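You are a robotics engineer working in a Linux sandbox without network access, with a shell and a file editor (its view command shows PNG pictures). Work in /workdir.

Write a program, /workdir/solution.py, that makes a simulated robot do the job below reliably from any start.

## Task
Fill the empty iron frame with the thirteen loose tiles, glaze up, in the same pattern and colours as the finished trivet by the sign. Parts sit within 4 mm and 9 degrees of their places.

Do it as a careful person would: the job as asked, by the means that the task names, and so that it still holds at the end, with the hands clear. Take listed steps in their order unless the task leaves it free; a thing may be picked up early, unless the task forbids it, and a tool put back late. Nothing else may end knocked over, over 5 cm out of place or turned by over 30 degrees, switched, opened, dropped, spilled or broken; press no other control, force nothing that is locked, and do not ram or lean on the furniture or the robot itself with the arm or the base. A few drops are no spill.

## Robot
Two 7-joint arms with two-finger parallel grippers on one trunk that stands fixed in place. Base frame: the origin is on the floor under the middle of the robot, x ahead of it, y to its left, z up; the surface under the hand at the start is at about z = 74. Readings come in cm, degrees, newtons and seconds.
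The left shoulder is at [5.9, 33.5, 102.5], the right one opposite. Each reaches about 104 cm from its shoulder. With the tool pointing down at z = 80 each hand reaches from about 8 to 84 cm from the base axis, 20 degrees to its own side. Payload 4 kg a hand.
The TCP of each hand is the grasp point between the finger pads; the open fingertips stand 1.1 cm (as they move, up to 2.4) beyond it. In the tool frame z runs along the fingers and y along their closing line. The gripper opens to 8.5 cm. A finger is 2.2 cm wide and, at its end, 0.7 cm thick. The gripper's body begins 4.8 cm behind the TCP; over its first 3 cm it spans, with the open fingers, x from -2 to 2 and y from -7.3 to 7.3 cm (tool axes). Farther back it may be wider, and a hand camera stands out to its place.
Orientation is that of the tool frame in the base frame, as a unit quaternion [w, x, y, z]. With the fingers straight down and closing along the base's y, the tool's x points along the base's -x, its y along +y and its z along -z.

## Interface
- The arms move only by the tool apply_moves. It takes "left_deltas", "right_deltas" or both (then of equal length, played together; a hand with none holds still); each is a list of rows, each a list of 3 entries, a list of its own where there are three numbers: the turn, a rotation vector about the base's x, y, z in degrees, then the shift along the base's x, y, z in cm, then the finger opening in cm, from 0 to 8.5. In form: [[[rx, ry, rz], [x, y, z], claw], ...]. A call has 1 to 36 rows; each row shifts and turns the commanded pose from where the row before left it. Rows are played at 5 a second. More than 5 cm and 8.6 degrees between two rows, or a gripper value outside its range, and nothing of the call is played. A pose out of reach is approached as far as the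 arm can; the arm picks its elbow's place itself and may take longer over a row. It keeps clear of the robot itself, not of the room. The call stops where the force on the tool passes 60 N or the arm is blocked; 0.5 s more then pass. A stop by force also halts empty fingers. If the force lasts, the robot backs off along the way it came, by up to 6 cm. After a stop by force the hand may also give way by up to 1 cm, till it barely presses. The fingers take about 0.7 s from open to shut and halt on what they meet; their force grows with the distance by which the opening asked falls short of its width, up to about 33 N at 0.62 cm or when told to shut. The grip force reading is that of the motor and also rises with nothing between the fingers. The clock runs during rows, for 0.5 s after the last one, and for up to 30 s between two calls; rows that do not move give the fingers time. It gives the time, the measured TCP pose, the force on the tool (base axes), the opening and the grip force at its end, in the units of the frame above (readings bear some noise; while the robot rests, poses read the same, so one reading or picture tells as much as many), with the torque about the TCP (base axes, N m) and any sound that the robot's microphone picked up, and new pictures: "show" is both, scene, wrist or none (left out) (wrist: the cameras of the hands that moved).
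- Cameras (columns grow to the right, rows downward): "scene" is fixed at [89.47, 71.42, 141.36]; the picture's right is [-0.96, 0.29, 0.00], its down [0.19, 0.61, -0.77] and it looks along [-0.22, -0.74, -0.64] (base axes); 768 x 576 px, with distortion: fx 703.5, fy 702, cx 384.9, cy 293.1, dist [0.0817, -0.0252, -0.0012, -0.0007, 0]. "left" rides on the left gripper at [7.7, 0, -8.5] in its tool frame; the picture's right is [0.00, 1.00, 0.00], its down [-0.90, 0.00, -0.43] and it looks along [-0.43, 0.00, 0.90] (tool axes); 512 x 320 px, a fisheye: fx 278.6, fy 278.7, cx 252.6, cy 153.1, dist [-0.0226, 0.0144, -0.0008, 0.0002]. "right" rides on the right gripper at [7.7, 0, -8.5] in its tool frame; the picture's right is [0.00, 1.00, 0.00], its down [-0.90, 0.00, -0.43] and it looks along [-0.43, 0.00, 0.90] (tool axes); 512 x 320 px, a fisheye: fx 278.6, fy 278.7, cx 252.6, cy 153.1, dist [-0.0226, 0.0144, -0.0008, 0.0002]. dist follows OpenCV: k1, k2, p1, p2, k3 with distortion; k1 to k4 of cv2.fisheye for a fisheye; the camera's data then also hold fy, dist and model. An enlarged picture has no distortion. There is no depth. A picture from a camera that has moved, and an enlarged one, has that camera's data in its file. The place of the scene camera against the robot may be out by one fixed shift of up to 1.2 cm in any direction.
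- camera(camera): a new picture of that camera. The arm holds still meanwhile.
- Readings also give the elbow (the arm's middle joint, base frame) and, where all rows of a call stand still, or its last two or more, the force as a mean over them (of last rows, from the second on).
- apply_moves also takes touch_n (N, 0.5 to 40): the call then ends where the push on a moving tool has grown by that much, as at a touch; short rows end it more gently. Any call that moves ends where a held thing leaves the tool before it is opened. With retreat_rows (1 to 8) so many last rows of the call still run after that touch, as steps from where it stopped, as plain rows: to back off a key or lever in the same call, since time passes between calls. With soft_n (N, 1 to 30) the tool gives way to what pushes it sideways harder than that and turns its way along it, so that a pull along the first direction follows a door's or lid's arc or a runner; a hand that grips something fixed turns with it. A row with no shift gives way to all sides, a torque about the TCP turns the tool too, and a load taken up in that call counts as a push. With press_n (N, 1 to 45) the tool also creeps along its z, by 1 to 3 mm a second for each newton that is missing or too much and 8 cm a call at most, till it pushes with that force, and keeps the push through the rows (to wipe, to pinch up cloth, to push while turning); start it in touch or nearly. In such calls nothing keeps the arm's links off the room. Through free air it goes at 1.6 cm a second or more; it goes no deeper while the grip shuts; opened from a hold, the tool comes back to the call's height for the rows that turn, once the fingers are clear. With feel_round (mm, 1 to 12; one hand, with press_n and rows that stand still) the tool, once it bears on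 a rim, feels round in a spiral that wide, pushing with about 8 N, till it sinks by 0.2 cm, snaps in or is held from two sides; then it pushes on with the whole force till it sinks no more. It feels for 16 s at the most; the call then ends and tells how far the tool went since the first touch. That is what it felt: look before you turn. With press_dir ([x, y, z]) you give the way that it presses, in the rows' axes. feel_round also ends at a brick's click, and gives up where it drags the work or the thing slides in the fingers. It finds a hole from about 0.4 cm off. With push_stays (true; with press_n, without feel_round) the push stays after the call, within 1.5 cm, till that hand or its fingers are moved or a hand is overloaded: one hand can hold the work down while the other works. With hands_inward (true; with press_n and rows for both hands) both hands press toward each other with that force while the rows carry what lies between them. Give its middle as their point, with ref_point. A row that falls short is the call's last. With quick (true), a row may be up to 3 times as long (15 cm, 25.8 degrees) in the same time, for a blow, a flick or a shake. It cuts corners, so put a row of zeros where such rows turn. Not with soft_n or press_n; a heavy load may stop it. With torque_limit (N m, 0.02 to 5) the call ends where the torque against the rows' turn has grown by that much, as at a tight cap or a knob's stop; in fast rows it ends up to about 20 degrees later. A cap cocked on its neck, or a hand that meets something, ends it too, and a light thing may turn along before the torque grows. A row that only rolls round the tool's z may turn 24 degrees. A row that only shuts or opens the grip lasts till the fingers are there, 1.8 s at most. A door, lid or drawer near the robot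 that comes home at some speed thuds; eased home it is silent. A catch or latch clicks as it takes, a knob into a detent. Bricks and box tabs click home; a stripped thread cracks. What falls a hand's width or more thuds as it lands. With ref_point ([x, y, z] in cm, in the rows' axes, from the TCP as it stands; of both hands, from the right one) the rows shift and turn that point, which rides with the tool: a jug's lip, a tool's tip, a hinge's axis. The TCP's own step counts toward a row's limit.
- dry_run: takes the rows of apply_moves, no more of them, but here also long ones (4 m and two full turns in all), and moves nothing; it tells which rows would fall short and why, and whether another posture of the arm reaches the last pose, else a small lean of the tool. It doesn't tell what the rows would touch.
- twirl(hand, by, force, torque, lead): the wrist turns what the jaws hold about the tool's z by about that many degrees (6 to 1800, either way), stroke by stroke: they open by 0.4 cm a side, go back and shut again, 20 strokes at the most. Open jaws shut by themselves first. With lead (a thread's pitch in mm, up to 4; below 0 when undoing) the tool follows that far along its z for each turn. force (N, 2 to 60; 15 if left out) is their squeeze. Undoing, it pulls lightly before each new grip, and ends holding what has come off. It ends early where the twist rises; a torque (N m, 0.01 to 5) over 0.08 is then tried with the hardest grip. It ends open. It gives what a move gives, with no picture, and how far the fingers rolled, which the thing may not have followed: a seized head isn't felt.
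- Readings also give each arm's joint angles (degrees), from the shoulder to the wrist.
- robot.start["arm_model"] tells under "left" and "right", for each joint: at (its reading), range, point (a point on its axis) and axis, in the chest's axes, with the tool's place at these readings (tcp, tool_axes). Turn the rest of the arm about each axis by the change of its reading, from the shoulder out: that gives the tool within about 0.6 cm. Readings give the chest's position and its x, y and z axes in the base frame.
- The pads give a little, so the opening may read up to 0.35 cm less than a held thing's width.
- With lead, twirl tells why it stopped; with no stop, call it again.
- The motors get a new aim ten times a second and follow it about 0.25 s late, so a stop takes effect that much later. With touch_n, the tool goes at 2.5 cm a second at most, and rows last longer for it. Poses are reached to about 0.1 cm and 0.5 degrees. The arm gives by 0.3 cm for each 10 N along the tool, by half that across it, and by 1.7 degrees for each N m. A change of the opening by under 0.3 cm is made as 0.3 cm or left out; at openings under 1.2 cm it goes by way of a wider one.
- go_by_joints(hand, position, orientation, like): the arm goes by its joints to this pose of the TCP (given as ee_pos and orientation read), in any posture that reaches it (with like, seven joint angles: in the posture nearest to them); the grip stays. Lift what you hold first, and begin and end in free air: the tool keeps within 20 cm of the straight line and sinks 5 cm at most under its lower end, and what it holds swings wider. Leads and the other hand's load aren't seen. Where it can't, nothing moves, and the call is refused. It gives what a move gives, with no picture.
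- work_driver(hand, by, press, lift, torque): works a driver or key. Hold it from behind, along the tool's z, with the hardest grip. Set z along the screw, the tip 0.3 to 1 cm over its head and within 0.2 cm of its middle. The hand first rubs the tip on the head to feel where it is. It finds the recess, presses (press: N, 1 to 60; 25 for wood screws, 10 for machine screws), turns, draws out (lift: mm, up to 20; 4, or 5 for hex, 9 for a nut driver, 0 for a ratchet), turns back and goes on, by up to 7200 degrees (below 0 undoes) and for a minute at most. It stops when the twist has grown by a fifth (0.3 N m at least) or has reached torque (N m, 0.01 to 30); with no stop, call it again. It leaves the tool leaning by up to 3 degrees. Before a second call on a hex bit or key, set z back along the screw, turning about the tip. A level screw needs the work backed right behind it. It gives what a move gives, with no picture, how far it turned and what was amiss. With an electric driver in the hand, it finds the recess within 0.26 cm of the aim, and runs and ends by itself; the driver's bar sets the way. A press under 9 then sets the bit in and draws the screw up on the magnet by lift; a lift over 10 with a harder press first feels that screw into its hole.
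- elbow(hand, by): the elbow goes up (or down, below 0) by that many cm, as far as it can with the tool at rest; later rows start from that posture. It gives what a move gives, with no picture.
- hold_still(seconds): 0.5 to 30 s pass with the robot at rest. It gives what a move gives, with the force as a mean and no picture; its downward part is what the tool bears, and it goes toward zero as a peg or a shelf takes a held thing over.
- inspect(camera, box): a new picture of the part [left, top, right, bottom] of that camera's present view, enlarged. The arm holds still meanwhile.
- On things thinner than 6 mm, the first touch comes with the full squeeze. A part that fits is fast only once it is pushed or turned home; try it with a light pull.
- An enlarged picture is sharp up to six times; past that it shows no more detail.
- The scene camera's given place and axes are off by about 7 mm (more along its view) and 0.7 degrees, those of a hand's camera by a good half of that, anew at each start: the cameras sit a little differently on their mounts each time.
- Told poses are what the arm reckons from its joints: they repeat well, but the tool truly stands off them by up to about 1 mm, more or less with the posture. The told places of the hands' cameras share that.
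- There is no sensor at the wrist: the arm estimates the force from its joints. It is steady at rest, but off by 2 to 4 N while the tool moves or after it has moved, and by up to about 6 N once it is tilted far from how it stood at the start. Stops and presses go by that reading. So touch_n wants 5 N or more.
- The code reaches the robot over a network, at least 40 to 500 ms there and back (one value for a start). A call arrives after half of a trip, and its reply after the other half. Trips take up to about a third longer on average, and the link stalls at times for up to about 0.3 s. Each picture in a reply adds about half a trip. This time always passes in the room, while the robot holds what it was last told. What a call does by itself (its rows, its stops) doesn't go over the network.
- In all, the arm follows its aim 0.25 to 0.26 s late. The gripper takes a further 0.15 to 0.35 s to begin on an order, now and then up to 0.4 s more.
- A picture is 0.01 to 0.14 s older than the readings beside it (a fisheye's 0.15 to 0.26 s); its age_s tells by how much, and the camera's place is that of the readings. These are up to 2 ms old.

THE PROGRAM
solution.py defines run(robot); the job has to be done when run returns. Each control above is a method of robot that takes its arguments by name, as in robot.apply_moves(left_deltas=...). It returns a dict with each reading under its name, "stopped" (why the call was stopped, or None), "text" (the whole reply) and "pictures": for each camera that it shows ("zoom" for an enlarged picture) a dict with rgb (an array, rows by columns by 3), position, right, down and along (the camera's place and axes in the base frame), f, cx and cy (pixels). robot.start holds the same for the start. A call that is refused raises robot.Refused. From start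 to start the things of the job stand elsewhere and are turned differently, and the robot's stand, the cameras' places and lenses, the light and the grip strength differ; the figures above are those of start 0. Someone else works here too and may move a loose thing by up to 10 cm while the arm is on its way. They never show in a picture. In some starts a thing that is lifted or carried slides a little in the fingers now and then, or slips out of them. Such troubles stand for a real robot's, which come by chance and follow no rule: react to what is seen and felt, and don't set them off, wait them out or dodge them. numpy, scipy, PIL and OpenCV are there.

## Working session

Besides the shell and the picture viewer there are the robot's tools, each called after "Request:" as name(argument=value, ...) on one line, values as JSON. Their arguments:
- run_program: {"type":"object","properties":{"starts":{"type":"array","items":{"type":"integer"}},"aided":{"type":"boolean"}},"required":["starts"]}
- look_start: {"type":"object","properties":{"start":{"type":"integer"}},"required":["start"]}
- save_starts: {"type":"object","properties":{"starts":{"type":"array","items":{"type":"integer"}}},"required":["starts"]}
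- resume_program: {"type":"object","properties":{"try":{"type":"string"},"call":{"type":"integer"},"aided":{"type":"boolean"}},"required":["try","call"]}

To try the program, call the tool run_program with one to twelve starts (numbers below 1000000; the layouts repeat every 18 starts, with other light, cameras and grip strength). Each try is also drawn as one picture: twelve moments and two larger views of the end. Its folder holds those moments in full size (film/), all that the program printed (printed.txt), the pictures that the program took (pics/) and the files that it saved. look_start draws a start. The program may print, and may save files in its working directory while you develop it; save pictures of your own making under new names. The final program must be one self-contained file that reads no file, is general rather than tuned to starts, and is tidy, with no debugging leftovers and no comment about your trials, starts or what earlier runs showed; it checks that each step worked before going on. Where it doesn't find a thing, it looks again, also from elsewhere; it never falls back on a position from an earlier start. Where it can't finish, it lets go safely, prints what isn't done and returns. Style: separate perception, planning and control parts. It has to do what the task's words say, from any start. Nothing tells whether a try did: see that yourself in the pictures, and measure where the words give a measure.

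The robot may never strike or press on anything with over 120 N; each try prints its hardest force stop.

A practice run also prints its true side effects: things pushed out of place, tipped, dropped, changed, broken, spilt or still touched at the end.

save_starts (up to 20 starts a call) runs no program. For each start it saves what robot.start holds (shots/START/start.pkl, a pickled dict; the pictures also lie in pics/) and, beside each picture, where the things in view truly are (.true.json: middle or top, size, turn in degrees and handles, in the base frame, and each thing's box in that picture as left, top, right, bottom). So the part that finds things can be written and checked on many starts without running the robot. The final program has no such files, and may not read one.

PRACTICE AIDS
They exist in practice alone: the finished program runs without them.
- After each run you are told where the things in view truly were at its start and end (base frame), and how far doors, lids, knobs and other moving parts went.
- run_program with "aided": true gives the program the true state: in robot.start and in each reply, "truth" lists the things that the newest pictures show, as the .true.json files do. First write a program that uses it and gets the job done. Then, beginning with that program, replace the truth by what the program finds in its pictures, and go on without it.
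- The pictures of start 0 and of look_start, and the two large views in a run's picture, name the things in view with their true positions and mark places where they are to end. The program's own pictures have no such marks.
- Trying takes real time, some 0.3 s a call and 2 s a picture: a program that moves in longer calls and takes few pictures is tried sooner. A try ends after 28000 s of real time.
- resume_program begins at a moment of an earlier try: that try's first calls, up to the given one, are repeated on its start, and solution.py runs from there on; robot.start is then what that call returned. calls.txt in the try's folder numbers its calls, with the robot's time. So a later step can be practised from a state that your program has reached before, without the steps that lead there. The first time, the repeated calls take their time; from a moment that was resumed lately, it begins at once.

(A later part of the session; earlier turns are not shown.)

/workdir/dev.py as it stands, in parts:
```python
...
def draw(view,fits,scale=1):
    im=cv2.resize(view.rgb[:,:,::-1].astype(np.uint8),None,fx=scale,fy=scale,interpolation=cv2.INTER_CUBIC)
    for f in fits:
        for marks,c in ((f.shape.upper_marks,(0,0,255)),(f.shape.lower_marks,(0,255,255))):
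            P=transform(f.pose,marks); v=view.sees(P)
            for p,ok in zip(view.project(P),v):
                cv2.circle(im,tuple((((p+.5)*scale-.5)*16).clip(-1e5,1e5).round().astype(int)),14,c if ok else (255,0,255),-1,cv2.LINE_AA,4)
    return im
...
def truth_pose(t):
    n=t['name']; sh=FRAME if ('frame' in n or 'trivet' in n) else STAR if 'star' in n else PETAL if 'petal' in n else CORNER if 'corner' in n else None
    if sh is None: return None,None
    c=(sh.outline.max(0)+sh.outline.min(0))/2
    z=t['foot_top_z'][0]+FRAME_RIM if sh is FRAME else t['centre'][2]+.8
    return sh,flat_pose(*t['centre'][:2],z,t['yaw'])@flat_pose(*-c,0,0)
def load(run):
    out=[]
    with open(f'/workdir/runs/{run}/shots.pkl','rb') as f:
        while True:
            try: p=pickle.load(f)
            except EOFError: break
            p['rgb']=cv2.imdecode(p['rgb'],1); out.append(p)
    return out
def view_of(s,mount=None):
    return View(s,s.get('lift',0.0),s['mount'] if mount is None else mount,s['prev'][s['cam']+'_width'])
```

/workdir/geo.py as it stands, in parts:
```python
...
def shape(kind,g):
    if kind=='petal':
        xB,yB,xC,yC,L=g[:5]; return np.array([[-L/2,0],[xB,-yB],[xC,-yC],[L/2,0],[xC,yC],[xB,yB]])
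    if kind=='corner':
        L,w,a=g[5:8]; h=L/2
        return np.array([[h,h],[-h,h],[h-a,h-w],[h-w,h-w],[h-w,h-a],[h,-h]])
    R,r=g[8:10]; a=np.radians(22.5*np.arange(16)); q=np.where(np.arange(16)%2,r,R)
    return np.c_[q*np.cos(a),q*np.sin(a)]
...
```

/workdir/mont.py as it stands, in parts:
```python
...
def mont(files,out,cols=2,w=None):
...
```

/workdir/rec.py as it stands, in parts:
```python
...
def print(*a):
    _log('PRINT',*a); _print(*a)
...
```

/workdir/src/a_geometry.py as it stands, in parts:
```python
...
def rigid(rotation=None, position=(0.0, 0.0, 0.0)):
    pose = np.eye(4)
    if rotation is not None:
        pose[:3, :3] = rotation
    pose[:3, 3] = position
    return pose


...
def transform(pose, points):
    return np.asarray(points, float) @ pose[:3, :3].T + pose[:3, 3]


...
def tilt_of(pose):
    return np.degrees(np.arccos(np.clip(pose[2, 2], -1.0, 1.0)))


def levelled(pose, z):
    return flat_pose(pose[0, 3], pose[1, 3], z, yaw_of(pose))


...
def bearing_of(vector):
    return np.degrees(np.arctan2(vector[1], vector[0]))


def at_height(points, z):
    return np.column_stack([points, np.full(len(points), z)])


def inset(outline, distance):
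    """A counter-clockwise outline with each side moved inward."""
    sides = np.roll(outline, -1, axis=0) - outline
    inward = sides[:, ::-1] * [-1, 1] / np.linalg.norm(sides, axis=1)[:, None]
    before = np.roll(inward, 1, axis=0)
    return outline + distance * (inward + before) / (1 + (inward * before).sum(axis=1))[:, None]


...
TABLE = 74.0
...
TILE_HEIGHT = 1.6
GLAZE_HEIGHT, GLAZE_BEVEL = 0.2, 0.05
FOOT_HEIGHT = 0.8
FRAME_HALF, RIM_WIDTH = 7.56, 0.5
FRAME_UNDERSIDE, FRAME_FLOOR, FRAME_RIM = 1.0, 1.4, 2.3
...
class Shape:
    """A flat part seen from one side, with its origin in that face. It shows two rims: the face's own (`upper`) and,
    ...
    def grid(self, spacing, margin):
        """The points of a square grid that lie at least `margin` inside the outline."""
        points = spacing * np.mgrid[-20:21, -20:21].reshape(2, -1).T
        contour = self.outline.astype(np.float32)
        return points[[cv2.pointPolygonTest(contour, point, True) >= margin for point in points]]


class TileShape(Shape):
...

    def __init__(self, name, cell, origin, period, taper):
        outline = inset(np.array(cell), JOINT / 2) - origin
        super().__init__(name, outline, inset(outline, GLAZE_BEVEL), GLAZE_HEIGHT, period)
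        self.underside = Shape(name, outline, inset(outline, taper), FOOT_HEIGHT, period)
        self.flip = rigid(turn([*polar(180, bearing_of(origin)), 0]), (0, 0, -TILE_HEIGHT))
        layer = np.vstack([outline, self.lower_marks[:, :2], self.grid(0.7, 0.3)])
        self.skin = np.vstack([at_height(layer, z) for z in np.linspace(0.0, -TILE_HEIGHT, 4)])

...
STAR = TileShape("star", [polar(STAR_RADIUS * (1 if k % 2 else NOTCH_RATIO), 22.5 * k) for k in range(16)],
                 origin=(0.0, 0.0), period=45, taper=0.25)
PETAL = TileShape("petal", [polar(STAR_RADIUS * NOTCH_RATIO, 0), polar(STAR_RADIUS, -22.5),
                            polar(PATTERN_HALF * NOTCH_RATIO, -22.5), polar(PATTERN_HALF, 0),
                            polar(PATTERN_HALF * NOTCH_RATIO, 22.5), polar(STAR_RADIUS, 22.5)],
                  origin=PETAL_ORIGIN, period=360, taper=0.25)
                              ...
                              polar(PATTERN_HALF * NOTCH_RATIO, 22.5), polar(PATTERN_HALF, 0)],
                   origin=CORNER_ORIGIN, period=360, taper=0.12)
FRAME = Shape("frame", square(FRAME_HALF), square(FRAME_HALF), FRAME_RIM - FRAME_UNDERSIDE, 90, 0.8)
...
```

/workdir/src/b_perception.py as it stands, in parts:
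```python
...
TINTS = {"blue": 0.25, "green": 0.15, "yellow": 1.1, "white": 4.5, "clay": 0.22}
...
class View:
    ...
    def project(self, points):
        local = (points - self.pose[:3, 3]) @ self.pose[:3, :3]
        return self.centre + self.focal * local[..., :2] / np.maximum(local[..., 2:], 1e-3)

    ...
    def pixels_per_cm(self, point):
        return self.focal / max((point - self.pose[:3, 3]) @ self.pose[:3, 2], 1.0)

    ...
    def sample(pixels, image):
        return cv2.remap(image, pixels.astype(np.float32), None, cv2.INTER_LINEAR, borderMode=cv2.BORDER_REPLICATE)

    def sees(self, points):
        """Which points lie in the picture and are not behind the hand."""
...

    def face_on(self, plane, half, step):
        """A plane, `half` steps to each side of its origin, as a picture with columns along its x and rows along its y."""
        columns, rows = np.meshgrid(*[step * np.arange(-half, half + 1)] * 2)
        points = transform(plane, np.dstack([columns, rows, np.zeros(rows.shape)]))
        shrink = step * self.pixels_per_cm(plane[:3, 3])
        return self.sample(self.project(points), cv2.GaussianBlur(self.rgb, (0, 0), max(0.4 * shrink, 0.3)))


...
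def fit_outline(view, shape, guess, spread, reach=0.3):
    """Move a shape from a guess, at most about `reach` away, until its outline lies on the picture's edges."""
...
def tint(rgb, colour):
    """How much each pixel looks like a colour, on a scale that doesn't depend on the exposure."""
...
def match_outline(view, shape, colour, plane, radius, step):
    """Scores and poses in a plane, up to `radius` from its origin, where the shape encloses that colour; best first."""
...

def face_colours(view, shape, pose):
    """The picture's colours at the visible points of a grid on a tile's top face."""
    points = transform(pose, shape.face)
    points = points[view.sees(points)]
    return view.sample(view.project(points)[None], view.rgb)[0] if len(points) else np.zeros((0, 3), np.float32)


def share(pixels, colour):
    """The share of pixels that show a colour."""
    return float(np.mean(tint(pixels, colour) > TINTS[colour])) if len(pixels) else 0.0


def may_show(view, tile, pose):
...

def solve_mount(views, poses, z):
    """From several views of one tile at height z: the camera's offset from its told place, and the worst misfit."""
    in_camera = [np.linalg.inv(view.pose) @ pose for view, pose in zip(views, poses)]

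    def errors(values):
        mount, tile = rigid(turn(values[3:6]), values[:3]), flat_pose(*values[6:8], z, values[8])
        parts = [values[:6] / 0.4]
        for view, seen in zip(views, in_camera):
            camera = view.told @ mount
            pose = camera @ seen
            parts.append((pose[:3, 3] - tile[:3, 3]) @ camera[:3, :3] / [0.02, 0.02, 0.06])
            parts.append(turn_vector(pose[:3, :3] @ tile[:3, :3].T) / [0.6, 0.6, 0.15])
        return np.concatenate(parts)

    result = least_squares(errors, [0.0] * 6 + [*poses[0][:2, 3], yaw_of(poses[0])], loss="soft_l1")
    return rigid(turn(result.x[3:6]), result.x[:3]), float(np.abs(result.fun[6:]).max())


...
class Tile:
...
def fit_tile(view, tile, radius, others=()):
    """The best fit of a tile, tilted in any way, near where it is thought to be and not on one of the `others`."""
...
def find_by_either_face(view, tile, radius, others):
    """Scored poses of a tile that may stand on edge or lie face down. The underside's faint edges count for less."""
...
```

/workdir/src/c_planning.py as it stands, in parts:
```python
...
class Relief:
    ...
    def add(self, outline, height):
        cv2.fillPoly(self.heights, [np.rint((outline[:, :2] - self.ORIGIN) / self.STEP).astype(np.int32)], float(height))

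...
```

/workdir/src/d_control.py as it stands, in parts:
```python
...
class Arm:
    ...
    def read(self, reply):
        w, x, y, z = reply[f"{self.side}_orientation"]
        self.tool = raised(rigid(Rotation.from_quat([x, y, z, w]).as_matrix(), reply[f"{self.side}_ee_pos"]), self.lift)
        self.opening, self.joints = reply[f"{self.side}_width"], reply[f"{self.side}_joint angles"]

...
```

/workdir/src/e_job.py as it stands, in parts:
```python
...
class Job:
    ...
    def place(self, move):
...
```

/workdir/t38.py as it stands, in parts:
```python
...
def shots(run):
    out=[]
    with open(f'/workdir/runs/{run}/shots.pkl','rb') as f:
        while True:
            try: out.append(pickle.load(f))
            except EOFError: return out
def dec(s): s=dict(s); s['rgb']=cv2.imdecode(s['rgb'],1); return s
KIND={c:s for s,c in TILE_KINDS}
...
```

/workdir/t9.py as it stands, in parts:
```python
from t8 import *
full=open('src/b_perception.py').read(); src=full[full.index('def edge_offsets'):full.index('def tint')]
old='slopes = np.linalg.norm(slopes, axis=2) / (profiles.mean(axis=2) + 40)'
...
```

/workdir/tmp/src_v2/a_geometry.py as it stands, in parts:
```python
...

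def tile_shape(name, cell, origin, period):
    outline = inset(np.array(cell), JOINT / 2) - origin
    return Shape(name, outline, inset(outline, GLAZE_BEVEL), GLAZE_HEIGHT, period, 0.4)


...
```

View /workdir/tmp/m.png

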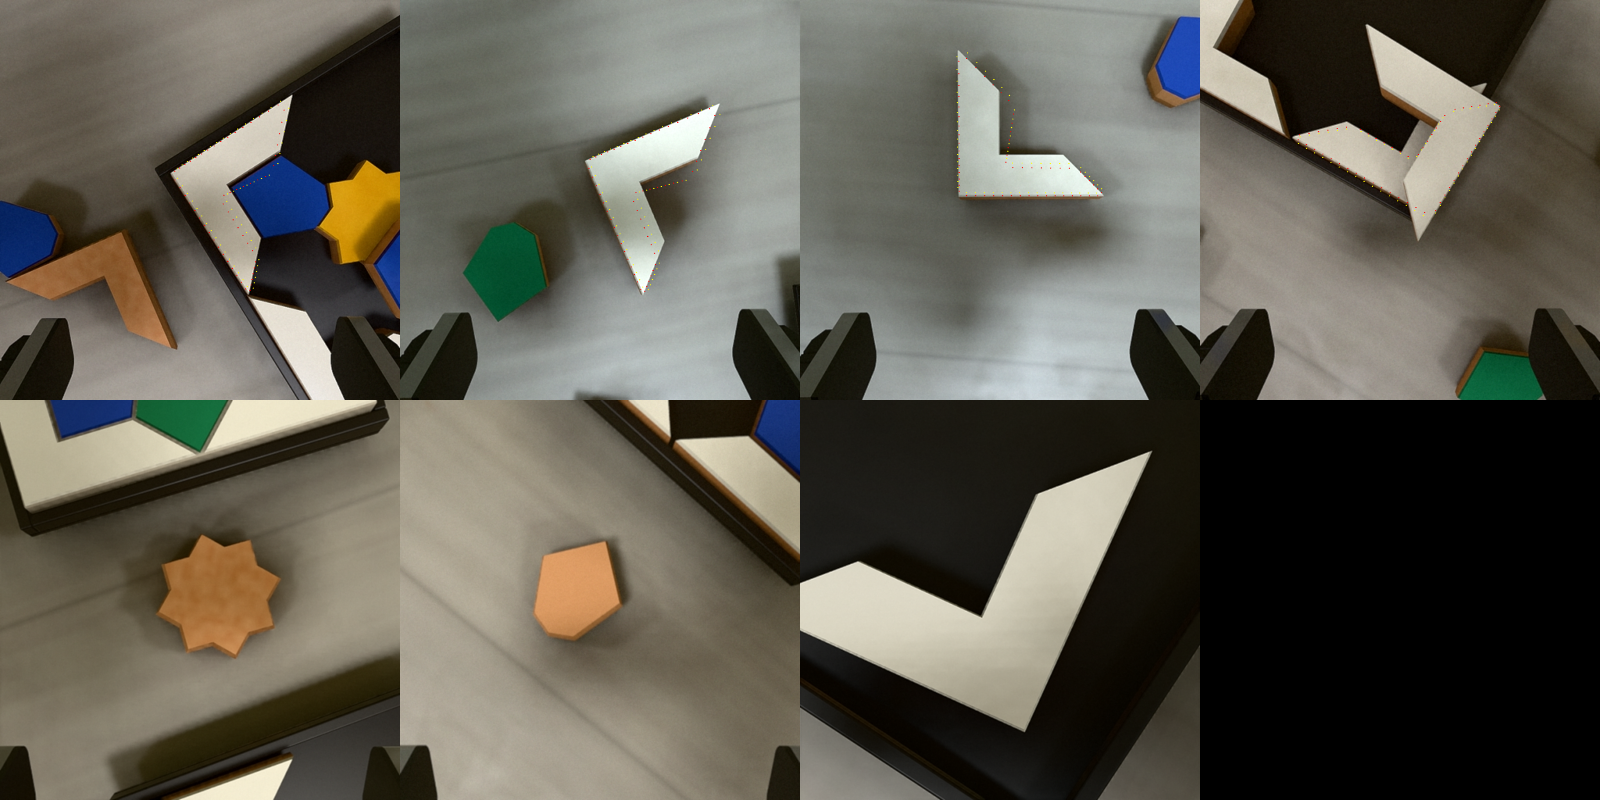

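```bash
cd /workdir && cat > t40.py <<'EOF'
from t38 import *
# collect side-view groups
groups=[]
for run in sorted(r.split('/')[1] for r in glob.glob('runs/01[01]_*')):
    L=open(f'runs/{run}/log.txt').read().split('\n'); S=None; key=None
    for a,b in zip(L,L[1:]):
        m=re.search(r'picture (\d+) look_down<follow_clay',a)
        if a.startswith('SURVEY'): key=None
        if not m: continue
        S=S or shots(run); k=int(m.group(1)); place=re.search(r'from \((.*?) yaw',b).group(1)
        if place!=key: groups.append(dict(run=run,place=np.array([float(x) for x in place.split()]),shots=[],ks=[])); key=place
        groups[-1]['shots'].append(S[k]); groups[-1]['ks'].append(k)
keep=[]; seen=set()
for g in groups:
    T=[t for s in g['shots'] for t in s['truth'] if 'tile' in t['name'] and t['tilt']>20 and np.linalg.norm(np.array(t['centre'][:2])-g['place'][:2])<5]
    g['truth']=T[0] if T else None
    key=(g['run'],str(T[0]['centre']) if T else str((g['place']//3).tolist()))
    if key not in seen: seen.add(key); keep.append(g)
pickle.dump(keep,open('tmp/groups.pkl','wb'))
for i,g in enumerate(keep): t=g['truth']; print(i,g['run'][4:],g['place'][:2],len(g['shots']),t and (t['name'],t['centre'],t['yaw'],t['tilt']))
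for g in keep:
    t=g['truth']
    if t and t['tilt']==180 and t['centre'][2]<75:
        sh=truth_pose(t)[0]; out=[]
        for s in g['shots']:
            v=view_of(dec(s)); pl=rigid(None,(*t['centre'][:2],75.6))
            guess=match_outline(v,sh.underside,'clay',pl,3,.1)[0][1]; row=[]
            for taper in (.08,.12,.16,.2,.25):
                f=fit_outline(v,Shape(sh.name,sh.outline,inset(sh.outline,taper),.8,sh.period),guess,(1,1,1,.1,.1,10)); row.append('%.2f(%.2f)'%(f.pose[2,3],f.support))
            print(g['run'][4:],sh.name,row)
EOF
python3 t40.py
```

```text
0 start18 [54.69 -1.21] 2 ('green petal tile', [54.9, -0.5, 75.7], 58.0, 90)
1 start19 [65.92 18.47] 3 ('corner tile', [65.5, 19.4, 76.1], -7.0, 157)
2 start19 [66.08 18.36] 3 ('corner tile', [65.6, 19.3, 76.0], -9.0, 158)
3 start19 [50.29 18.63] 3 ('corner tile', [50.3, 19.0, 77.4], 172.0, 90)
4 start22 [58.47  9.55] 2 ('green petal tile', [59.4, 10.9, 78.7], -3.0, 77)
5 start23 [64.36  4.44] 2 ('blue petal tile', [65.0, 5.0, 77.6], 33.0, 90)
6 start25 [62.03  9.87] 1 ('green petal tile', [61.0, 10.7, 78.7], 31.0, 90)
7 start25 [60.11 11.07] 4 ('green petal tile', [60.9, 10.7, 78.7], 29.0, 90)
8 start31 [70.19 14.43] 2 ('blue petal tile', [70.5, 14.5, 75.7], 2.0, 90)
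9 start19 [64.73 18.91] 6 ('corner tile', [64.2, 19.7, 74.8], 4.0, 180)
10 start19 [60.03 16.87] 6 None
11 start20 [49.98  1.  ] 12 ('corner tile', [49.9, 2.6, 74.0], -98.0, 90)
12 start21 [65.44 17.39] 5 ('blue petal tile', [66.3, 17.1, 74.8], 22.0, 180)
13 start24 [69.78 12.08] 2 ('blue petal tile', [68.8, 12.9, 78.7], -4.0, 90)
14 start26 [56.12 12.39] 5 ('corner tile', [55.6, 12.0, 77.4], 37.0, 77)
15 start26 [67.16  6.7 ] 4 ('corner tile', [66.2, 6.2, 78.8], -32.0, 77)
16 start26 [65.18  9.31] 6 ('star tile', [65.1, 9.2, 77.2], -7.0, 153)
17 start26 [52.13  3.56] 6 ('green petal tile', [52.2, 4.8, 74.8], 7.0, 180)
18 start29 [59.9   6.55] 6 ('blue petal tile', [60.0, 6.7, 77.1], 82.0, 90)
19 start29 [59.51  6.79] 6 ('blue petal tile', [60.1, 6.9, 77.1], 110.0, 77)
20 start31 [65.38 22.51] 6 ('blue petal tile', [66.0, 22.3, 74.8], -60.0, 180)
21 start31 [68.89 25.3 ] 4 ('blue petal tile', [68.8, 24.8, 75.7], -60.0, 90)
22 start33 [64.48 18.22] 6 ('corner tile', [66.5, 19.2, 74.8], -103.0, 180)
23 start33 [81.92  6.3 ] 6 ('star tile', [82.1, 5.5, 74.8], -162.0, 180)
24 start33 [82.08  6.92] 6 ('star tile', [82.3, 6.0, 74.8], -158.0, 180)
25 start33 [69.96  3.19] 2 ('star tile', [69.8, 3.1, 76.2], 144.0, 180)
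start19 corner ['75.08(0.78)', '75.45(1.00)', '75.80(1.00)', '76.09(0.74)', '76.59(0.98)']
start19 corner ['73.70(0.62)', '74.00(0.70)', '74.27(0.69)', '74.62(0.65)', '74.78(0.56)']
start19 corner ['75.55(0.48)', '76.22(0.54)', '76.29(0.52)', '75.48(0.50)', '76.31(0.54)']
start19 corner ['75.07(0.83)', '75.40(0.96)', '75.97(1.00)', '76.26(0.76)', '76.88(0.87)']
start19 corner ['76.05(0.69)', '76.21(0.63)', '76.48(0.72)', '76.67(0.61)', '77.00(0.62)']
start19 corner ['74.97(0.76)', '75.33(1.00)', '75.92(0.96)', '76.35(0.74)', '76.86(0.79)']
start21 petal ['74.66(0.64)', '74.68(0.54)', '74.78(0.42)', '74.76(0.58)', '75.24(0.50)']
start21 petal ['74.15(0.57)', '74.11(0.62)', '74.19(0.35)', '74.41(0.31)', '75.76(0.46)']
start21 petal ['73.55(0.54)', '73.96(0.54)', '74.78(0.62)', '75.04(0.58)', '75.72(0.54)']
start21 petal ['74.13(0.54)', '74.42(0.54)', '73.93(0.50)', '73.07(0.62)', '73.59(0.62)']
start21 petal ['74.24(0.82)', '74.56(0.85)', '74.63(0.77)', '74.82(0.69)', '75.12(0.75)']
start26 petal ['75.33(0.50)', '75.84(0.38)', '74.83(0.27)', '74.82(0.54)', '73.19(0.50)']
start26 petal ['75.12(0.75)', '75.38(0.85)', '75.68(0.85)', '75.71(0.81)', '74.78(0.67)']
start26 petal ['73.98(0.54)', '74.49(0.54)', '74.96(0.54)', '74.58(0.50)', '75.36(0.54)']
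start26 petal ['73.53(0.54)', '74.46(0.62)', '74.50(0.58)', '74.71(0.54)', '75.06(0.58)']
start26 petal ['74.04(0.86)', '74.59(0.88)', '74.97(0.88)', '75.36(0.92)', '75.70(0.88)']
start26 petal ['74.44(0.79)', '74.50(0.81)', '74.94(0.81)', '74.87(0.73)', '75.19(0.75)']
start31 petal ['73.50(0.50)', '74.07(0.58)', '74.35(0.54)', '74.66(0.50)', '75.16(0.46)']
start31 petal ['74.40(0.75)', '74.66(0.85)', '74.99(0.81)', '75.00(0.69)', '75.22(0.67)']
start31 petal ['75.68(0.46)', '75.13(0.46)', '74.31(0.46)', '75.09(0.50)', '74.72(0.38)']
start31 petal ['73.92(0.46)', '74.86(0.54)', '73.82(0.46)', '73.11(0.50)', '73.87(0.46)']
start31 petal ['73.94(0.71)', '74.77(0.77)', '75.02(0.85)', '75.32(0.77)', '75.36(0.67)']
start31 petal ['74.44(0.75)', '74.68(0.85)', '75.07(0.85)', '75.20(0.81)', '75.36(0.75)']
start33 corner ['75.09(0.84)', '75.42(1.00)', '75.81(1.00)', '76.10(0.85)', '76.60(0.98)']
start33 corner ['75.12(0.66)', '75.27(0.69)', '75.89(0.72)', '76.26(0.70)', '76.35(0.58)']
start33 corner ['73.91(0.60)', '74.92(0.57)', '76.21(0.57)', '76.60(0.63)', '75.32(0.69)']
start33 corner ['73.46(0.76)', '73.49(0.63)', '73.92(0.70)', '74.12(0.70)', '74.31(0.60)']
start33 corner ['74.86(0.88)', '75.23(1.00)', '75.73(1.00)', '76.19(0.87)', '76.68(0.87)']
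start33 corner ['75.05(0.79)', '75.45(0.98)', '75.94(1.00)', '76.38(0.76)', '76.91(0.81)']
start33 star ['75.13(1.00)', '75.54(1.00)', '75.87(1.00)', '76.15(1.00)', '76.75(0.94)']
start33 star ['74.73(0.46)', '74.97(0.44)', '75.34(0.40)', '75.44(0.36)', '75.58(0.42)']
start33 star ['74.92(0.96)', '75.33(0.96)', '75.83(1.00)', '76.29(1.00)', '76.83(0.96)']
start33 star ['76.27(0.52)', '76.30(0.69)', '73.90(0.47)', '73.94(0.44)', '75.04(0.41)']
start33 star ['74.05(0.53)', '74.39(0.56)', '74.48(0.50)', '75.04(0.50)', '75.54(0.44)']
start33 star ['74.70(0.59)', '76.40(0.53)', '75.60(0.56)', '76.03(0.56)', '76.59(0.59)']
start33 star ['75.13(1.00)', '75.55(1.00)', '75.87(1.00)', '76.15(1.00)', '76.74(0.94)']
start33 star ['75.01(0.38)', '73.46(0.48)', '74.27(0.36)', '74.97(0.32)', '73.81(0.46)']
start33 star ['74.94(0.96)', '75.43(0.96)', '75.87(1.00)', '76.28(0.96)', '76.84(0.96)']
start33 star ['75.93(0.56)', '76.30(0.81)', '76.64(0.78)', '74.72(0.44)', '77.46(0.79)']
start33 star ['74.31(0.47)', '74.74(0.53)', '75.21(0.56)', '75.68(0.59)', '75.46(0.50)']
start33 star ['75.37(0.59)', '76.58(0.56)', '76.26(0.59)', '76.68(0.53)', '77.17(0.53)']
```

```bash
cd /workdir && cat > t41.py <<'EOF'
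from t38 import *
G=pickle.load(open('tmp/groups.pkl','rb'))
print(PETAL.outline)
import itertools
data=[]
for i in (12,17,20):
    g=G[i]; t=g['truth']
    for s in g['shots']:
        v=view_of(dec(s)); pl=rigid(None,(*t['centre'][:2],75.6))
        f=fit_tile(v,Tile(Shape('p',PETAL.outline,PETAL.outline*.92,.8,360),'clay',pl),2.5)
        data.append((v,levelled(f.pose,f.pose[2,3])))
for name,up in [('inset.13',inset(PETAL.outline,.13))]+[('scale%.2f c%.1f'%(k,c),(PETAL.outline-[c,0])*k+[c,0]) for k in (.94,.92,.9,.88) for c in (0,.3)]:
    sh=Shape('p',PETAL.outline,up,.8,360)
    F=[fit_outline(v,sh,p,(1,1,1,.1,.1,10)) for v,p in data]
    print(name,np.mean([f.support for f in F]).round(2),np.array([f.pose[2,3] for f in F if f.support>.7]).round(1))
sh=Shape('p',PETAL.outline,PETAL.outline*.92,.8,360)
ims=[]
for v,p in data[5:11]:
    f=fit_outline(v,sh,p,(1,1,1,.1,.1,10)); im=draw(v,[f],4); c=(v.project(f.pose[:3,3])*4).astype(int); r=int(v.pixels_per_cm(f.pose[:3,3])*4*4)
    ims.append(cv2.resize(cv2.getRectSubPix(im,(2*r,2*r),tuple(map(float,c))),(450,450)))
mont(ims,'tmp/m.png',3)
EOF
python3 t41.py
```

```text
[[-2.24  0.  ]
 [-1.82 -1.03]
 [ 0.49 -1.98]
 [ 2.47  0.  ]
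 [ 0.49  1.98]
 [-1.82  1.03]]
inset.13 0.93 [75.6 76.5 75.6 75.5 75.5 75.6 75.4 75.4 75.4 75.5 75.7 75.4 75.5 75.5 75.5]
scale0.94 c0.0 0.92 [75.3 76.2 75.4 75.2 75.3 75.3 75.1 75.3 75.1 75.1 75.4 75.1 75.3 75.3 75.2]
scale0.94 c0.3 0.9 [75.3 76.2 75.4 75.2 75.3 75.3 75.1 75.3 75.1 75.2 75.4 75.1 75.  75.2]
scale0.92 c0.0 0.92 [75.7 76.6 75.7 75.6 75.6 75.7 75.5 75.6 75.5 75.6 75.7 75.7 75.7 75.7 75.6]
scale0.92 c0.3 0.92 [75.6 76.6 75.8 75.6 75.6 75.8 75.5 75.6 75.5 75.6 75.7 75.7 75.6 75.7 75.6]
scale0.90 c0.0 0.95 [76.  77.  75.9 76.  76.  76.  76.2 75.9 76.  76.  76.1 76.1 76.1 76.1 76.  76.1]
scale0.90 c0.3 0.93 [75.9 76.9 76.  76.1 76.1 76.  76.2 76.  76.  76.1 76.1 76.1 76.1 76.2 76.1 76.1]
scale0.88 c0.0 0.95 [76.3 77.3 76.3 76.4 76.5 76.3 76.5 76.4 76.3 76.4 76.5 76.3 76.5 76.6 76.5 76.5 76.4]
scale0.88 c0.3 0.92 [76.3 77.3 76.3 76.3 76.5 76.3 76.6 76.4 76.3 76.3 76.5 76.3 76.4 76.6 76.5 76.5 76.4]
```

View /workdir/tmp/m.png

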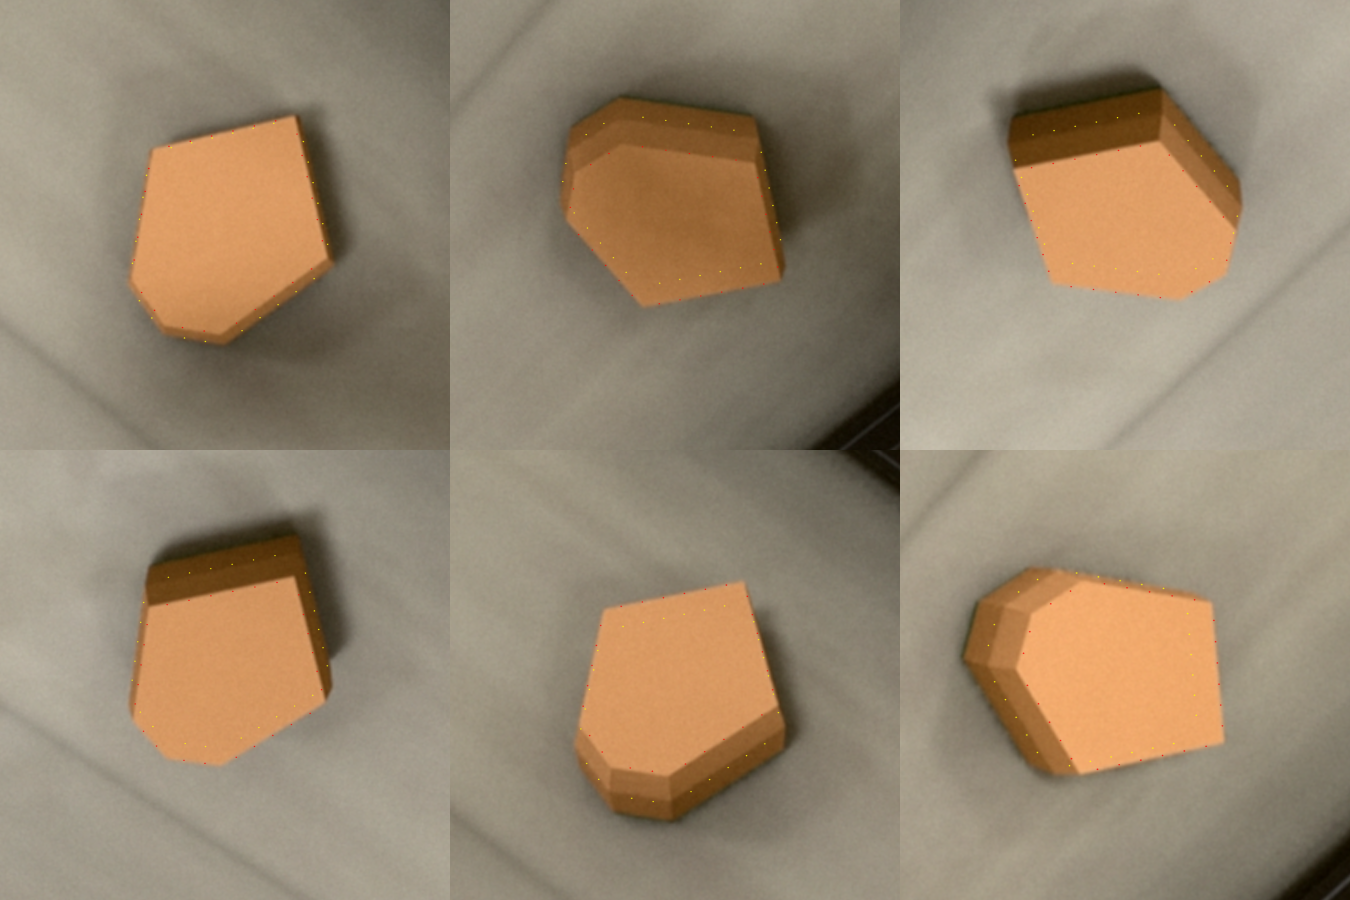

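```bash
cd /workdir && cat > ed.py <<'EOF'
def sub(f,a,b,n=1):
    s=open(f).read(); assert s.count(a)>=1,(f,a)
    if n==1: assert s.count(a)==1,(f,a,s.count(a))
    open(f,'w').write(s.replace(a,b))
def between(f,a,b,new):
    s=open(f).read(); i=s.index(a); j=s.index(b,i) if b else len(s); open(f,'w').write(s[:i]+new+s[j:])
A,B,C,D,E=['/workdir/src/%s.py'%n for n in ('a_geometry','b_perception','c_planning','d_control','e_job')]
EOF
python3 - <<'EOF'
from ed import *
sub(A,"FOOT_HEIGHT = 0.8\n","FOOT_HEIGHT, FOOT_TAPER = 0.8, 0.135\n")
sub(A,"origin, period, taper):","origin, period):")
sub(A,"inset(outline, taper)","inset(outline, FOOT_TAPER)")
sub(A,", taper=0.25)",")",2); sub(A,", taper=0.12)",")")
sub(B,'''def face_colours(view, shape, pose):
    """The picture's colours at the visible points of a grid on a tile's top face."""
    points = transform(pose, shape.face)
    points = points[view.sees(points)]
    return view.sample(view.project(points)[None], view.rgb)[0] if len(points) else np.zeros((0, 3), np.float32)
''','''def face_colours(view, shape, pose):
    return view.colours_at(transform(pose, shape.face))


def side_colours(view, shape, pose):
    """The picture's colours on those sides of a tile that point both up and toward the camera."""
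    points = transform(pose, at_height(shape.lower_marks[:, :2], -TILE_HEIGHT / 2))
    normals = np.cross(shape.mark_directions, [0.0, 0.0, 1.0]) @ pose[:3, :3].T
    rays = view.pose[:3, 3] - points
    facing = (normals * rays).sum(axis=1) > 0.3 * np.linalg.norm(rays, axis=1)
    return view.colours_at(points[facing & (normals[:, 2] > 0.25)])
''')
sub(B,'''    def face_on(self''','''    def colours_at(self, points):
        """The picture's colours at those points that it shows."""
        pixels = self.project(points)[self.sees(points)]
        return self.sample(pixels[None], self.rgb)[0] if len(pixels) else np.zeros((0, 3), np.float32)

    def face_on(self''')
between(B,"def share(","def solve_mount",'''def shows(rgb, colour):
    """Which pixels show a colour. Yellow also has the tint of clay, and both are as bright as white."""
    others = {"clay": ["yellow"], "white": ["clay"]}.get(colour, [])
    return np.all([tint(rgb, colour) > TINTS[colour]] + [tint(rgb, other) <= TINTS[other] for other in others], axis=0)


def share(pixels, colour):
    return float(np.mean(shows(pixels, colour))) if len(pixels) else 0.0


def may_show(view, tile, pose):
    """Whether a pose's face has the tile's colour, or glare, and its raised sides are of clay.
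    In the shade, white shows only as a lack of colour."""
    face, sides = face_colours(view, tile.shape, pose), side_colours(view, tile.shape, pose)
    if len(sides) > 3 and share(sides, "clay") < 0.5:
        return False
    if tile.colour == "white":
        return sum(share(face, colour) for colour in TINTS if colour != "white") < 0.4
    return share(face, tile.colour) + (tile.colour != "clay") * share(face, "white") > 0.6


''')
EOF
cat > t42.py <<'EOF'
from t38 import *
G=pickle.load(open('tmp/groups.pkl','rb'))
sel=[int(a) for a in sys.argv[2:]]
out={}
for i in sel:
    g=G[i]; t=g['truth']; colour={'corner':'white','star':'yellow'}.get(t['name'].split()[0],t['name'].split()[0]) if t else 'blue'
    known=[truth_pose(x)[1] for x in g['shots'][0]['truth'] if 'tile' in x['name'] and x['tilt']<5 and x['name'].startswith({'white':'corner','yellow':'star'}.get(colour,colour))]
    res=[]
    for k,s in enumerate(g['shots'][:6]):
        v=view_of(dec(s)); res.append(find_by_either_face(v,Tile(KIND[colour],colour,rigid(None,g['place'])),3.5,known))
    out[i]=[[(x.colour,x.pose,x.score) for x in r] for r in res]
    print(i,colour,t and (t['centre'],t['tilt']),' | '.join(','.join('%.1f %.1f %.1f t%.0f s%.2f'%(*x.pose[:3,3],tilt_of(x.pose),x.score) for x in r) or '-' for r in res),flush=True)
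pickle.dump(out,open(f'tmp/hyp{sys.argv[1]}.pkl','wb'))
EOF
export OMP_NUM_THREADS=1; (timeout 575 python3 t42.py a 0 1 2 3 4 5 6 7 8 9 10 11 12 13 > tmp/a.txt 2>&1 &) ; timeout 570 python3 t42.py b 14 15 16 17 18 19 20 21 22 23 25 > tmp/b.txt 2>&1; sleep 3; cat tmp/a.txt tmp/b.txt
```

```text
0 green ([54.9, -0.5, 75.7], 90) - | 54.1 -0.2 75.7 t90 s1.00
1 white ([65.5, 19.4, 76.1], 157) 65.9 18.8 76.9 t164 s0.77 | 66.6 19.3 75.4 t180 s0.66 | 66.5 18.6 75.0 t156 s0.85
2 white ([65.6, 19.3, 76.0], 158) 66.3 18.5 75.7 t166 s0.74 | 66.7 19.1 75.3 t177 s0.69 | 66.2 18.5 76.0 t163 s0.76
3 white ([50.3, 19.0, 77.4], 90) - | - | -
4 green ([59.4, 10.9, 78.7], 77) - | 59.1 11.6 78.8 t76 s1.00
5 blue ([65.0, 5.0, 77.6], 90) 64.1 4.7 76.1 t180 s0.65 | 64.4 5.8 77.7 t91 s0.93
6 green ([61.0, 10.7, 78.7], 90) 65.1 11.3 77.4 t180 s0.72
7 green ([60.9, 10.7, 78.7], 90) - | 60.4 11.5 78.7 t90 s1.00 | - | 60.4 11.4 78.8 t90 s1.00
8 blue ([70.5, 14.5, 75.7], 90) - | 70.5 15.3 75.6 t90 s1.00
14 white ([55.6, 12.0, 77.4], 77) - | 56.2 14.0 77.3 t72 s0.84 | - | - | 56.0 13.7 76.4 t77 s1.00
15 white ([66.2, 6.2, 78.8], 77) - | 70.4 1.8 77.6 t31 s0.74 | - | 67.8 6.8 77.8 t77 s0.95
16 yellow ([65.1, 9.2, 77.2], 153) - | - | - | - | 65.1 10.1 76.4 t165 s0.64 | -
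17 green ([52.2, 4.8, 74.8], 180) 52.2 4.7 74.0 t180 s0.85 | 52.1 4.7 74.5 t163 s0.75 | 52.4 3.8 75.6 t149 s0.69 | 52.1 4.7 74.0 t180 s0.75 | 51.5 4.1 74.9 t180 s0.69 | 51.6 4.6 74.8 t170 s0.72
18 blue ([60.0, 6.7, 77.1], 90) - | 58.8 6.6 78.4 t110 s0.62 | 60.4 7.5 75.6 t88 s0.82 | - | 59.7 6.7 75.4 t180 s0.62 | 59.4 6.9 77.0 t165 s0.65
```

```bash
cd /workdir && export OMP_NUM_THREADS=1; sed -i 's/^pickle.dump(out.*$//; s/^    out\[i\]=\(.*\)$/    pickle.dump(\1,open(f"tmp\/hyp{i}.pkl","wb"))/' t42.py && (nohup python3 t42.py a 18 19 16 1 2 9 10 11 0 4 5 6 > tmp/a.txt 2>&1 &) ; (nohup python3 t42.py b 14 15 17 20 21 22 23 25 12 13 7 8 > tmp/b.txt 2>&1 &) ; cat > t43.py <<'EOF'
from t38 import *
G=pickle.load(open('tmp/groups.pkl','rb'))
ims=[]
for i in (18,16,11):
    for s in G[i]['shots'][:6]: ims.append(cv2.resize(draw(view_of(dec(s)),[],1),(270,270)))
mont(ims,'tmp/m.png',6)
EOF
python3 t43.py
```

```text
(no output)
```

View /workdir/tmp/m.png

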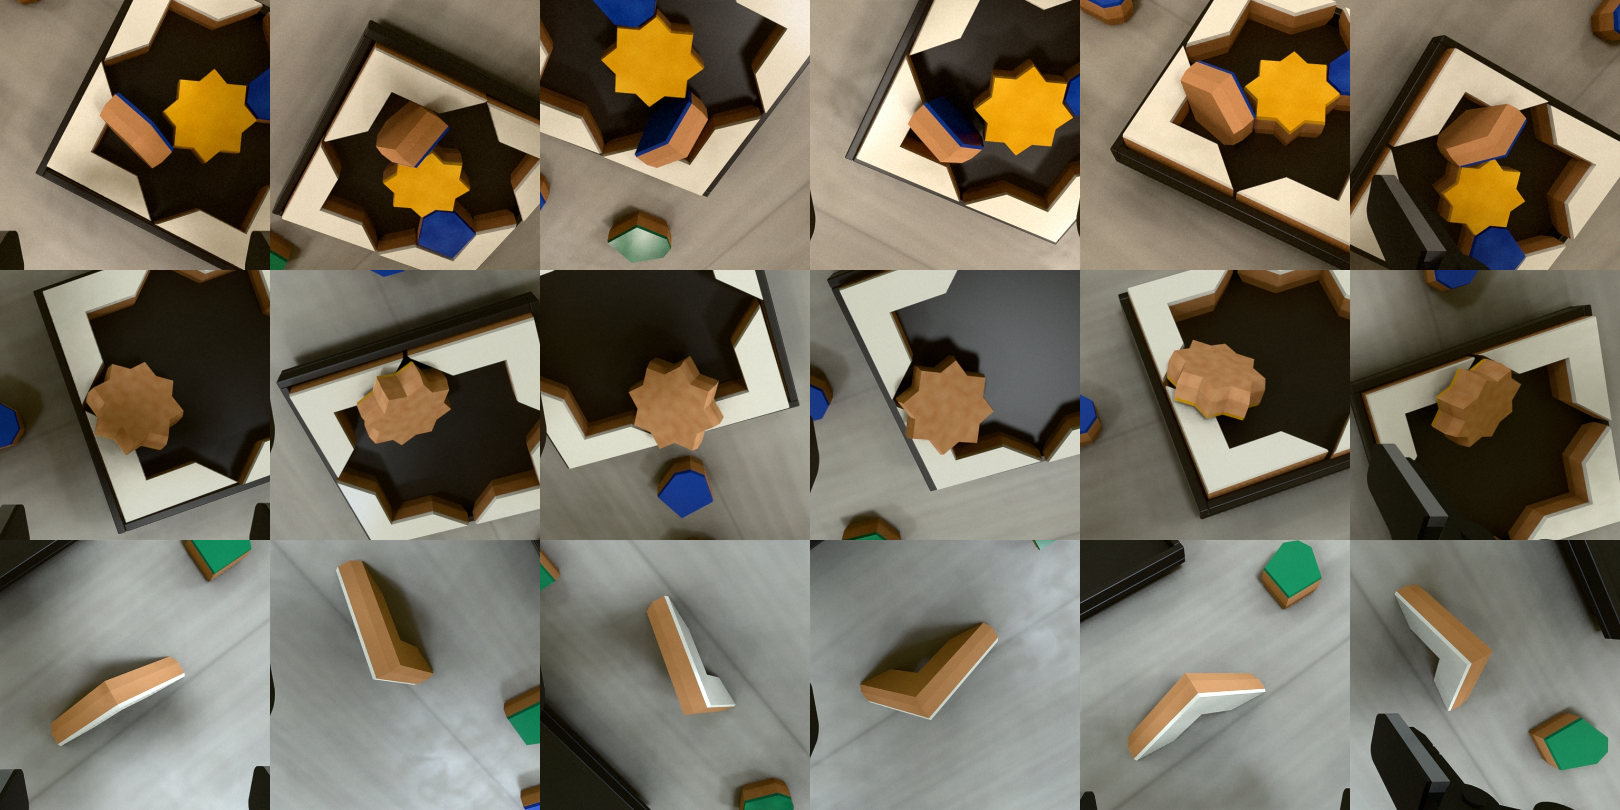

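```bash
cd /workdir && pkill -f t42.py; cat > t44.py <<'EOF'
from t38 import *
G=pickle.load(open('tmp/groups.pkl','rb'))
def surface(shape,spacing):
    """points, normals*area, glazed"""
    marks=Shape('',shape.outline,inset(shape.outline,.05),0,360,spacing)
    face=shape.grid(spacing,0.05); area=cv2.contourArea(shape.outline.astype(np.float32))/len(face)
    out=np.cross(marks.mark_directions,[0,0,1.])*marks.mark_lengths[:,None]
    zs=-(np.arange(int(round(1.6/spacing)))+.5)*1.6/round(1.6/spacing)
    P=np.vstack([at_height(face,0),at_height(face,-1.6)]+[at_height(marks.upper_marks[:,:2],z) for z in zs])
    N=np.vstack([np.tile([0,0,area],(len(face),1)),np.tile([0,0,-area],(len(face),1))]+[out*1.6/len(zs)]*len(zs))
    return P,N,np.arange(len(P))<len(face)
def maps(view,colour,place,blur):
    rgb=cv2.GaussianBlur(view.rgb,(0,0),1.0); lit=rgb.max(axis=2)>0.4*np.median(rgb)
    clay=shows(rgb,'clay'); 
    a=np.where(clay,1.0*lit,-1.0*lit)
    if colour=='white': b=-1.0*(clay|shows(rgb,'blue')|shows(rgb,'green')|shows(rgb,'yellow'))
    else: b=np.where(shows(rgb,colour),1.0,np.where(clay,-1.0,-.5*lit))
    return cv2.GaussianBlur(np.dstack([a,b]).astype(np.float32),(0,0),blur*view.pixels_per_cm(place))
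def search(views,tile,seed=0):
    rng=np.random.default_rng(seed); place=tile.pose[:3,3]
    mid=np.append(tile.shape.face[:,:2].mean(0),-.8)
    n=3000; R=Rotation.random(n,random_state=rng); T=place+rng.uniform(-1,1,(n,3))*[1.5,1.5,2]
    for keep,steps,size,spacing in ((3000,6,.8,.8),(600,20,.5,.8),(100,60,.25,.55),(12,150,.08,.3)):
        P,N,g=surface(tile.shape,spacing); P=P-mid; M=[maps(v,tile.colour,place,size/2+.03) for v in views]
        def score(R,T):
            Rm=R.as_matrix().transpose(0,2,1).astype(np.float32); Q=P.astype(np.float32)@Rm+T[:,None].astype(np.float32); W=N.astype(np.float32)@Rm; s=0
            for v,m in zip(views,M):
                way=v.pose[:3,3]-T; way/=np.linalg.norm(way,axis=1,keepdims=True)
                val=v.sample(v.project(Q),m); val=np.where(g,val[...,1],val[...,0])
                s=s+(np.maximum((W@way[:,:,None])[...,0],0)*val).sum(1)
            return s/len(views)-20*np.maximum(TABLE-Q[...,2].min(1),0)
        S=score(R,T); idx=np.argsort(-S)[:keep]; R,T,S=R[idx],T[idx],S[idx]
        for k in range(steps):
            R2=Rotation.from_rotvec(rng.normal(size=(keep,3))*size/4)*R; T2=T+rng.normal(size=(keep,3))*size/2
            S2=score(R2,T2); b=S2>S
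            R=Rotation.from_quat(np.where(b[:,None],R2.as_quat(),R.as_quat())); T[b]=T2[b]; S[b]=S2[b]
    k=np.argmax(S); pose=rigid(R[k].as_matrix(),T[k])@rigid(None,-mid)
    Q=transform(pose,P+mid); W=N@pose[:3,:3].T
    tot=np.mean([np.maximum(W@((v.pose[:3,3]-T[k])/np.linalg.norm(v.pose[:3,3]-T[k])),0)[~g if tile.colour=='white' else slice(None)].sum() for v in views])
    return pose,S[k],S[k]/tot
if __name__=='__main__':
  ims=[]
  for i in [int(a) for a in sys.argv[2:]]:
    g=G[i]; t=g['truth']; colour={'corner':'white','star':'yellow'}.get(t['name'].split()[0],t['name'].split()[0]) if t else 'blue'
    views=[view_of(dec(s)) for s in g['shots'][:6]]; sh=KIND[colour]; t0=time.time(); txt=''
    for seed in (0,1):
        pose,s,r=search(views,Tile(sh,colour,rigid(None,g['place'])),seed)
        c=transform(pose,np.append((sh.outline.max(0)+sh.outline.min(0))/2,-.8))
        txt+=' | %s t%.0f y%.0f s%.1f r%.2f'%((c-t['centre'] if t else c).round(1),tilt_of(pose),bearing_of(pose[:,0]),s,r)
    print(i,colour,len(views),t and (t['tilt'],t['yaw']),txt,'%.0fs'%((time.time()-t0)/2),flush=True)
    for v in views[:3]:
        im=cv2.resize(v.rgb[:,:,::-1].astype(np.uint8),None,fx=1,fy=1)
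        for z,col in ((0,(0,0,255)),(-1.6,(255,255,0))): cv2.polylines(im,[v.project(transform(pose,at_height(sh.outline,z))).round().astype(np.int32)],True,col,1,cv2.LINE_AA)
        ims.append(cv2.resize(im,(260,260)))
    ims+=[np.zeros((260,260,3),np.uint8)]*(-len(ims)%3)
  mont(ims,f'tmp/m{sys.argv[1]}.png',6)
EOF
export OMP_NUM_THREADS=1; (timeout 560 python3 t44.py a 0 1 2 3 4 5 7 8 9 10 11 12 > tmp/a.txt 2>&1 &) ; timeout 560 python3 t44.py b 13 14 15 16 17 18 19 20 21 22 23 25 > tmp/b.txt 2>&1; sleep 10; cat tmp/a.txt tmp/b.txt
```

```text
0 green 2 (90, 58.0)  | [ 0. -0. -0.] t86 y57 s7.7 r0.81 | [ 0. -0.  0.] t86 y57 s7.7 r0.80 2s
1 white 3 (157, -7.0)  | [-0.   0.1 -0.1] t157 y-7 s19.1 r0.94 | [-0.  0. -0.] t156 y-6 s19.1 r0.95 5s
2 white 3 (158, -9.0)  | [ 0.1  0.2 -0.2] t162 y-10 s20.2 r0.95 | [ 0.   0.1 -0.1] t161 y-10 s20.2 r0.95 5s
3 white 3 (90, 172.0)  | [0.1 0.1 0. ] t89 y-157 s9.2 r0.78 | [ 0.1  0.1 -0. ] t89 y173 s9.3 r0.78 5s
4 green 2 (77, -3.0)  | [-0.1 -0.1  0.1] t71 y-5 s8.6 r0.79 | [-0.1 -0.1  0. ] t72 y-4 s8.6 r0.79 2s
5 blue 2 (90, 33.0)  | [ 0.6 -3.5 -1. ] t26 y-132 s8.3 r0.68 | [ 0.6 -3.4 -1. ] t24 y-135 s8.3 r0.68 2s
7 green 4 (90, 29.0)  | [ 0.1  0.  -0. ] t87 y29 s7.8 r0.78 | [ 0.1  0.1 -0. ] t86 y28 s7.8 r0.78 4s
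8 blue 2 (90, 2.0)  | [0.2 0.  0. ] t85 y-1 s8.8 r0.91 | [0.2 0.  0. ] t85 y-0 s8.8 r0.91 2s
9 white 6 (180, 4.0)  | [-0.   0.1  0.1] t178 y4 s19.6 r0.89 | [-0.   0.1  0.1] t179 y5 s19.6 r0.89 9s
10 blue 6 None  | [65.9 18.5 75. ] t174 y52 s8.6 r0.70 | [65.9 18.3 75. ] t175 y35 s8.5 r0.69 6s
11 white 6 (90, -98.0)  | [-0.1  0.  -0. ] t88 y-96 s9.5 r0.65 | [-0.1 -0.  -0. ] t89 y-97 s9.4 r0.64 9s
12 blue 5 (180, 22.0)  | [0.2 0.1 0. ] t180 y24 s10.6 r0.87 | [0.1 0.1 0. ] t179 y24 s10.6 r0.86 4s
13 blue 2 (90, -4.0)  | [-0.1  0.   0.1] t85 y1 s7.5 r0.85 | [-0.1  0.   0.1] t85 y0 s7.5 r0.85 2s
14 white 5 (77, 37.0)  | [0.2 0.  0. ] t74 y40 s7.2 r0.63 | [ 0.2 -0.   0. ] t73 y40 s7.2 r0.64 8s
15 white 4 (77, -32.0)  | [-0.   0.3 -0.1] t76 y-35 s7.5 r0.74 | [-0.   0.3 -0.2] t76 y-35 s7.5 r0.74 7s
16 yellow 6 (153, -7.0)  | [ 0.   0.1 -0.1] t156 y77 s15.2 r0.90 | [ 0.   0.1 -0. ] t157 y34 s15.2 r0.90 8s
17 green 6 (180, 7.0)  | [ 0.2 -0.1  0. ] t179 y7 s11.1 r0.90 | [ 0.1 -0.1  0. ] t180 y8 s11.1 r0.90 5s
18 blue 6 (90, 82.0)  | [ 0.1 -0.  -0. ] t87 y82 s8.6 r0.89 | [ 0.1 -0.   0. ] t87 y82 s8.6 r0.89 5s
19 blue 6 (77, 110.0)  | [ 0.1 -0.   0. ] t74 y110 s7.9 r0.85 | [ 0.1 -0.   0. ] t74 y110 s7.9 r0.85 6s
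20 blue 6 (180, -60.0)  | [0.3 0.  0. ] t179 y-60 s11.0 r0.90 | [0.3 0.  0. ] t180 y-61 s11.0 r0.90 6s
21 blue 4 (90, -60.0)  | [0.2 0.2 0. ] t83 y-54 s7.2 r0.81 | [ 0.2  0.2 -0. ] t82 y-53 s7.2 r0.81 4s
22 white 6 (180, -103.0)  | [0.  0.1 0.2] t176 y-102 s17.4 r0.82 | [0.  0.1 0.2] t178 y-102 s17.3 r0.82 8s
23 yellow 6 (180, -162.0)  | [0.1 0.1 0. ] t179 y-26 s16.2 r0.90 | [0.1 0.1 0. ] t180 y154 s16.3 r0.91 7s
25 yellow 2 (180, 144.0)  | [ 0.2  0.1 -0.2] t162 y12 s17.1 r0.92 | [ 0.2  0.1 -0.2] t161 y148 s17.1 r0.92 3s
```

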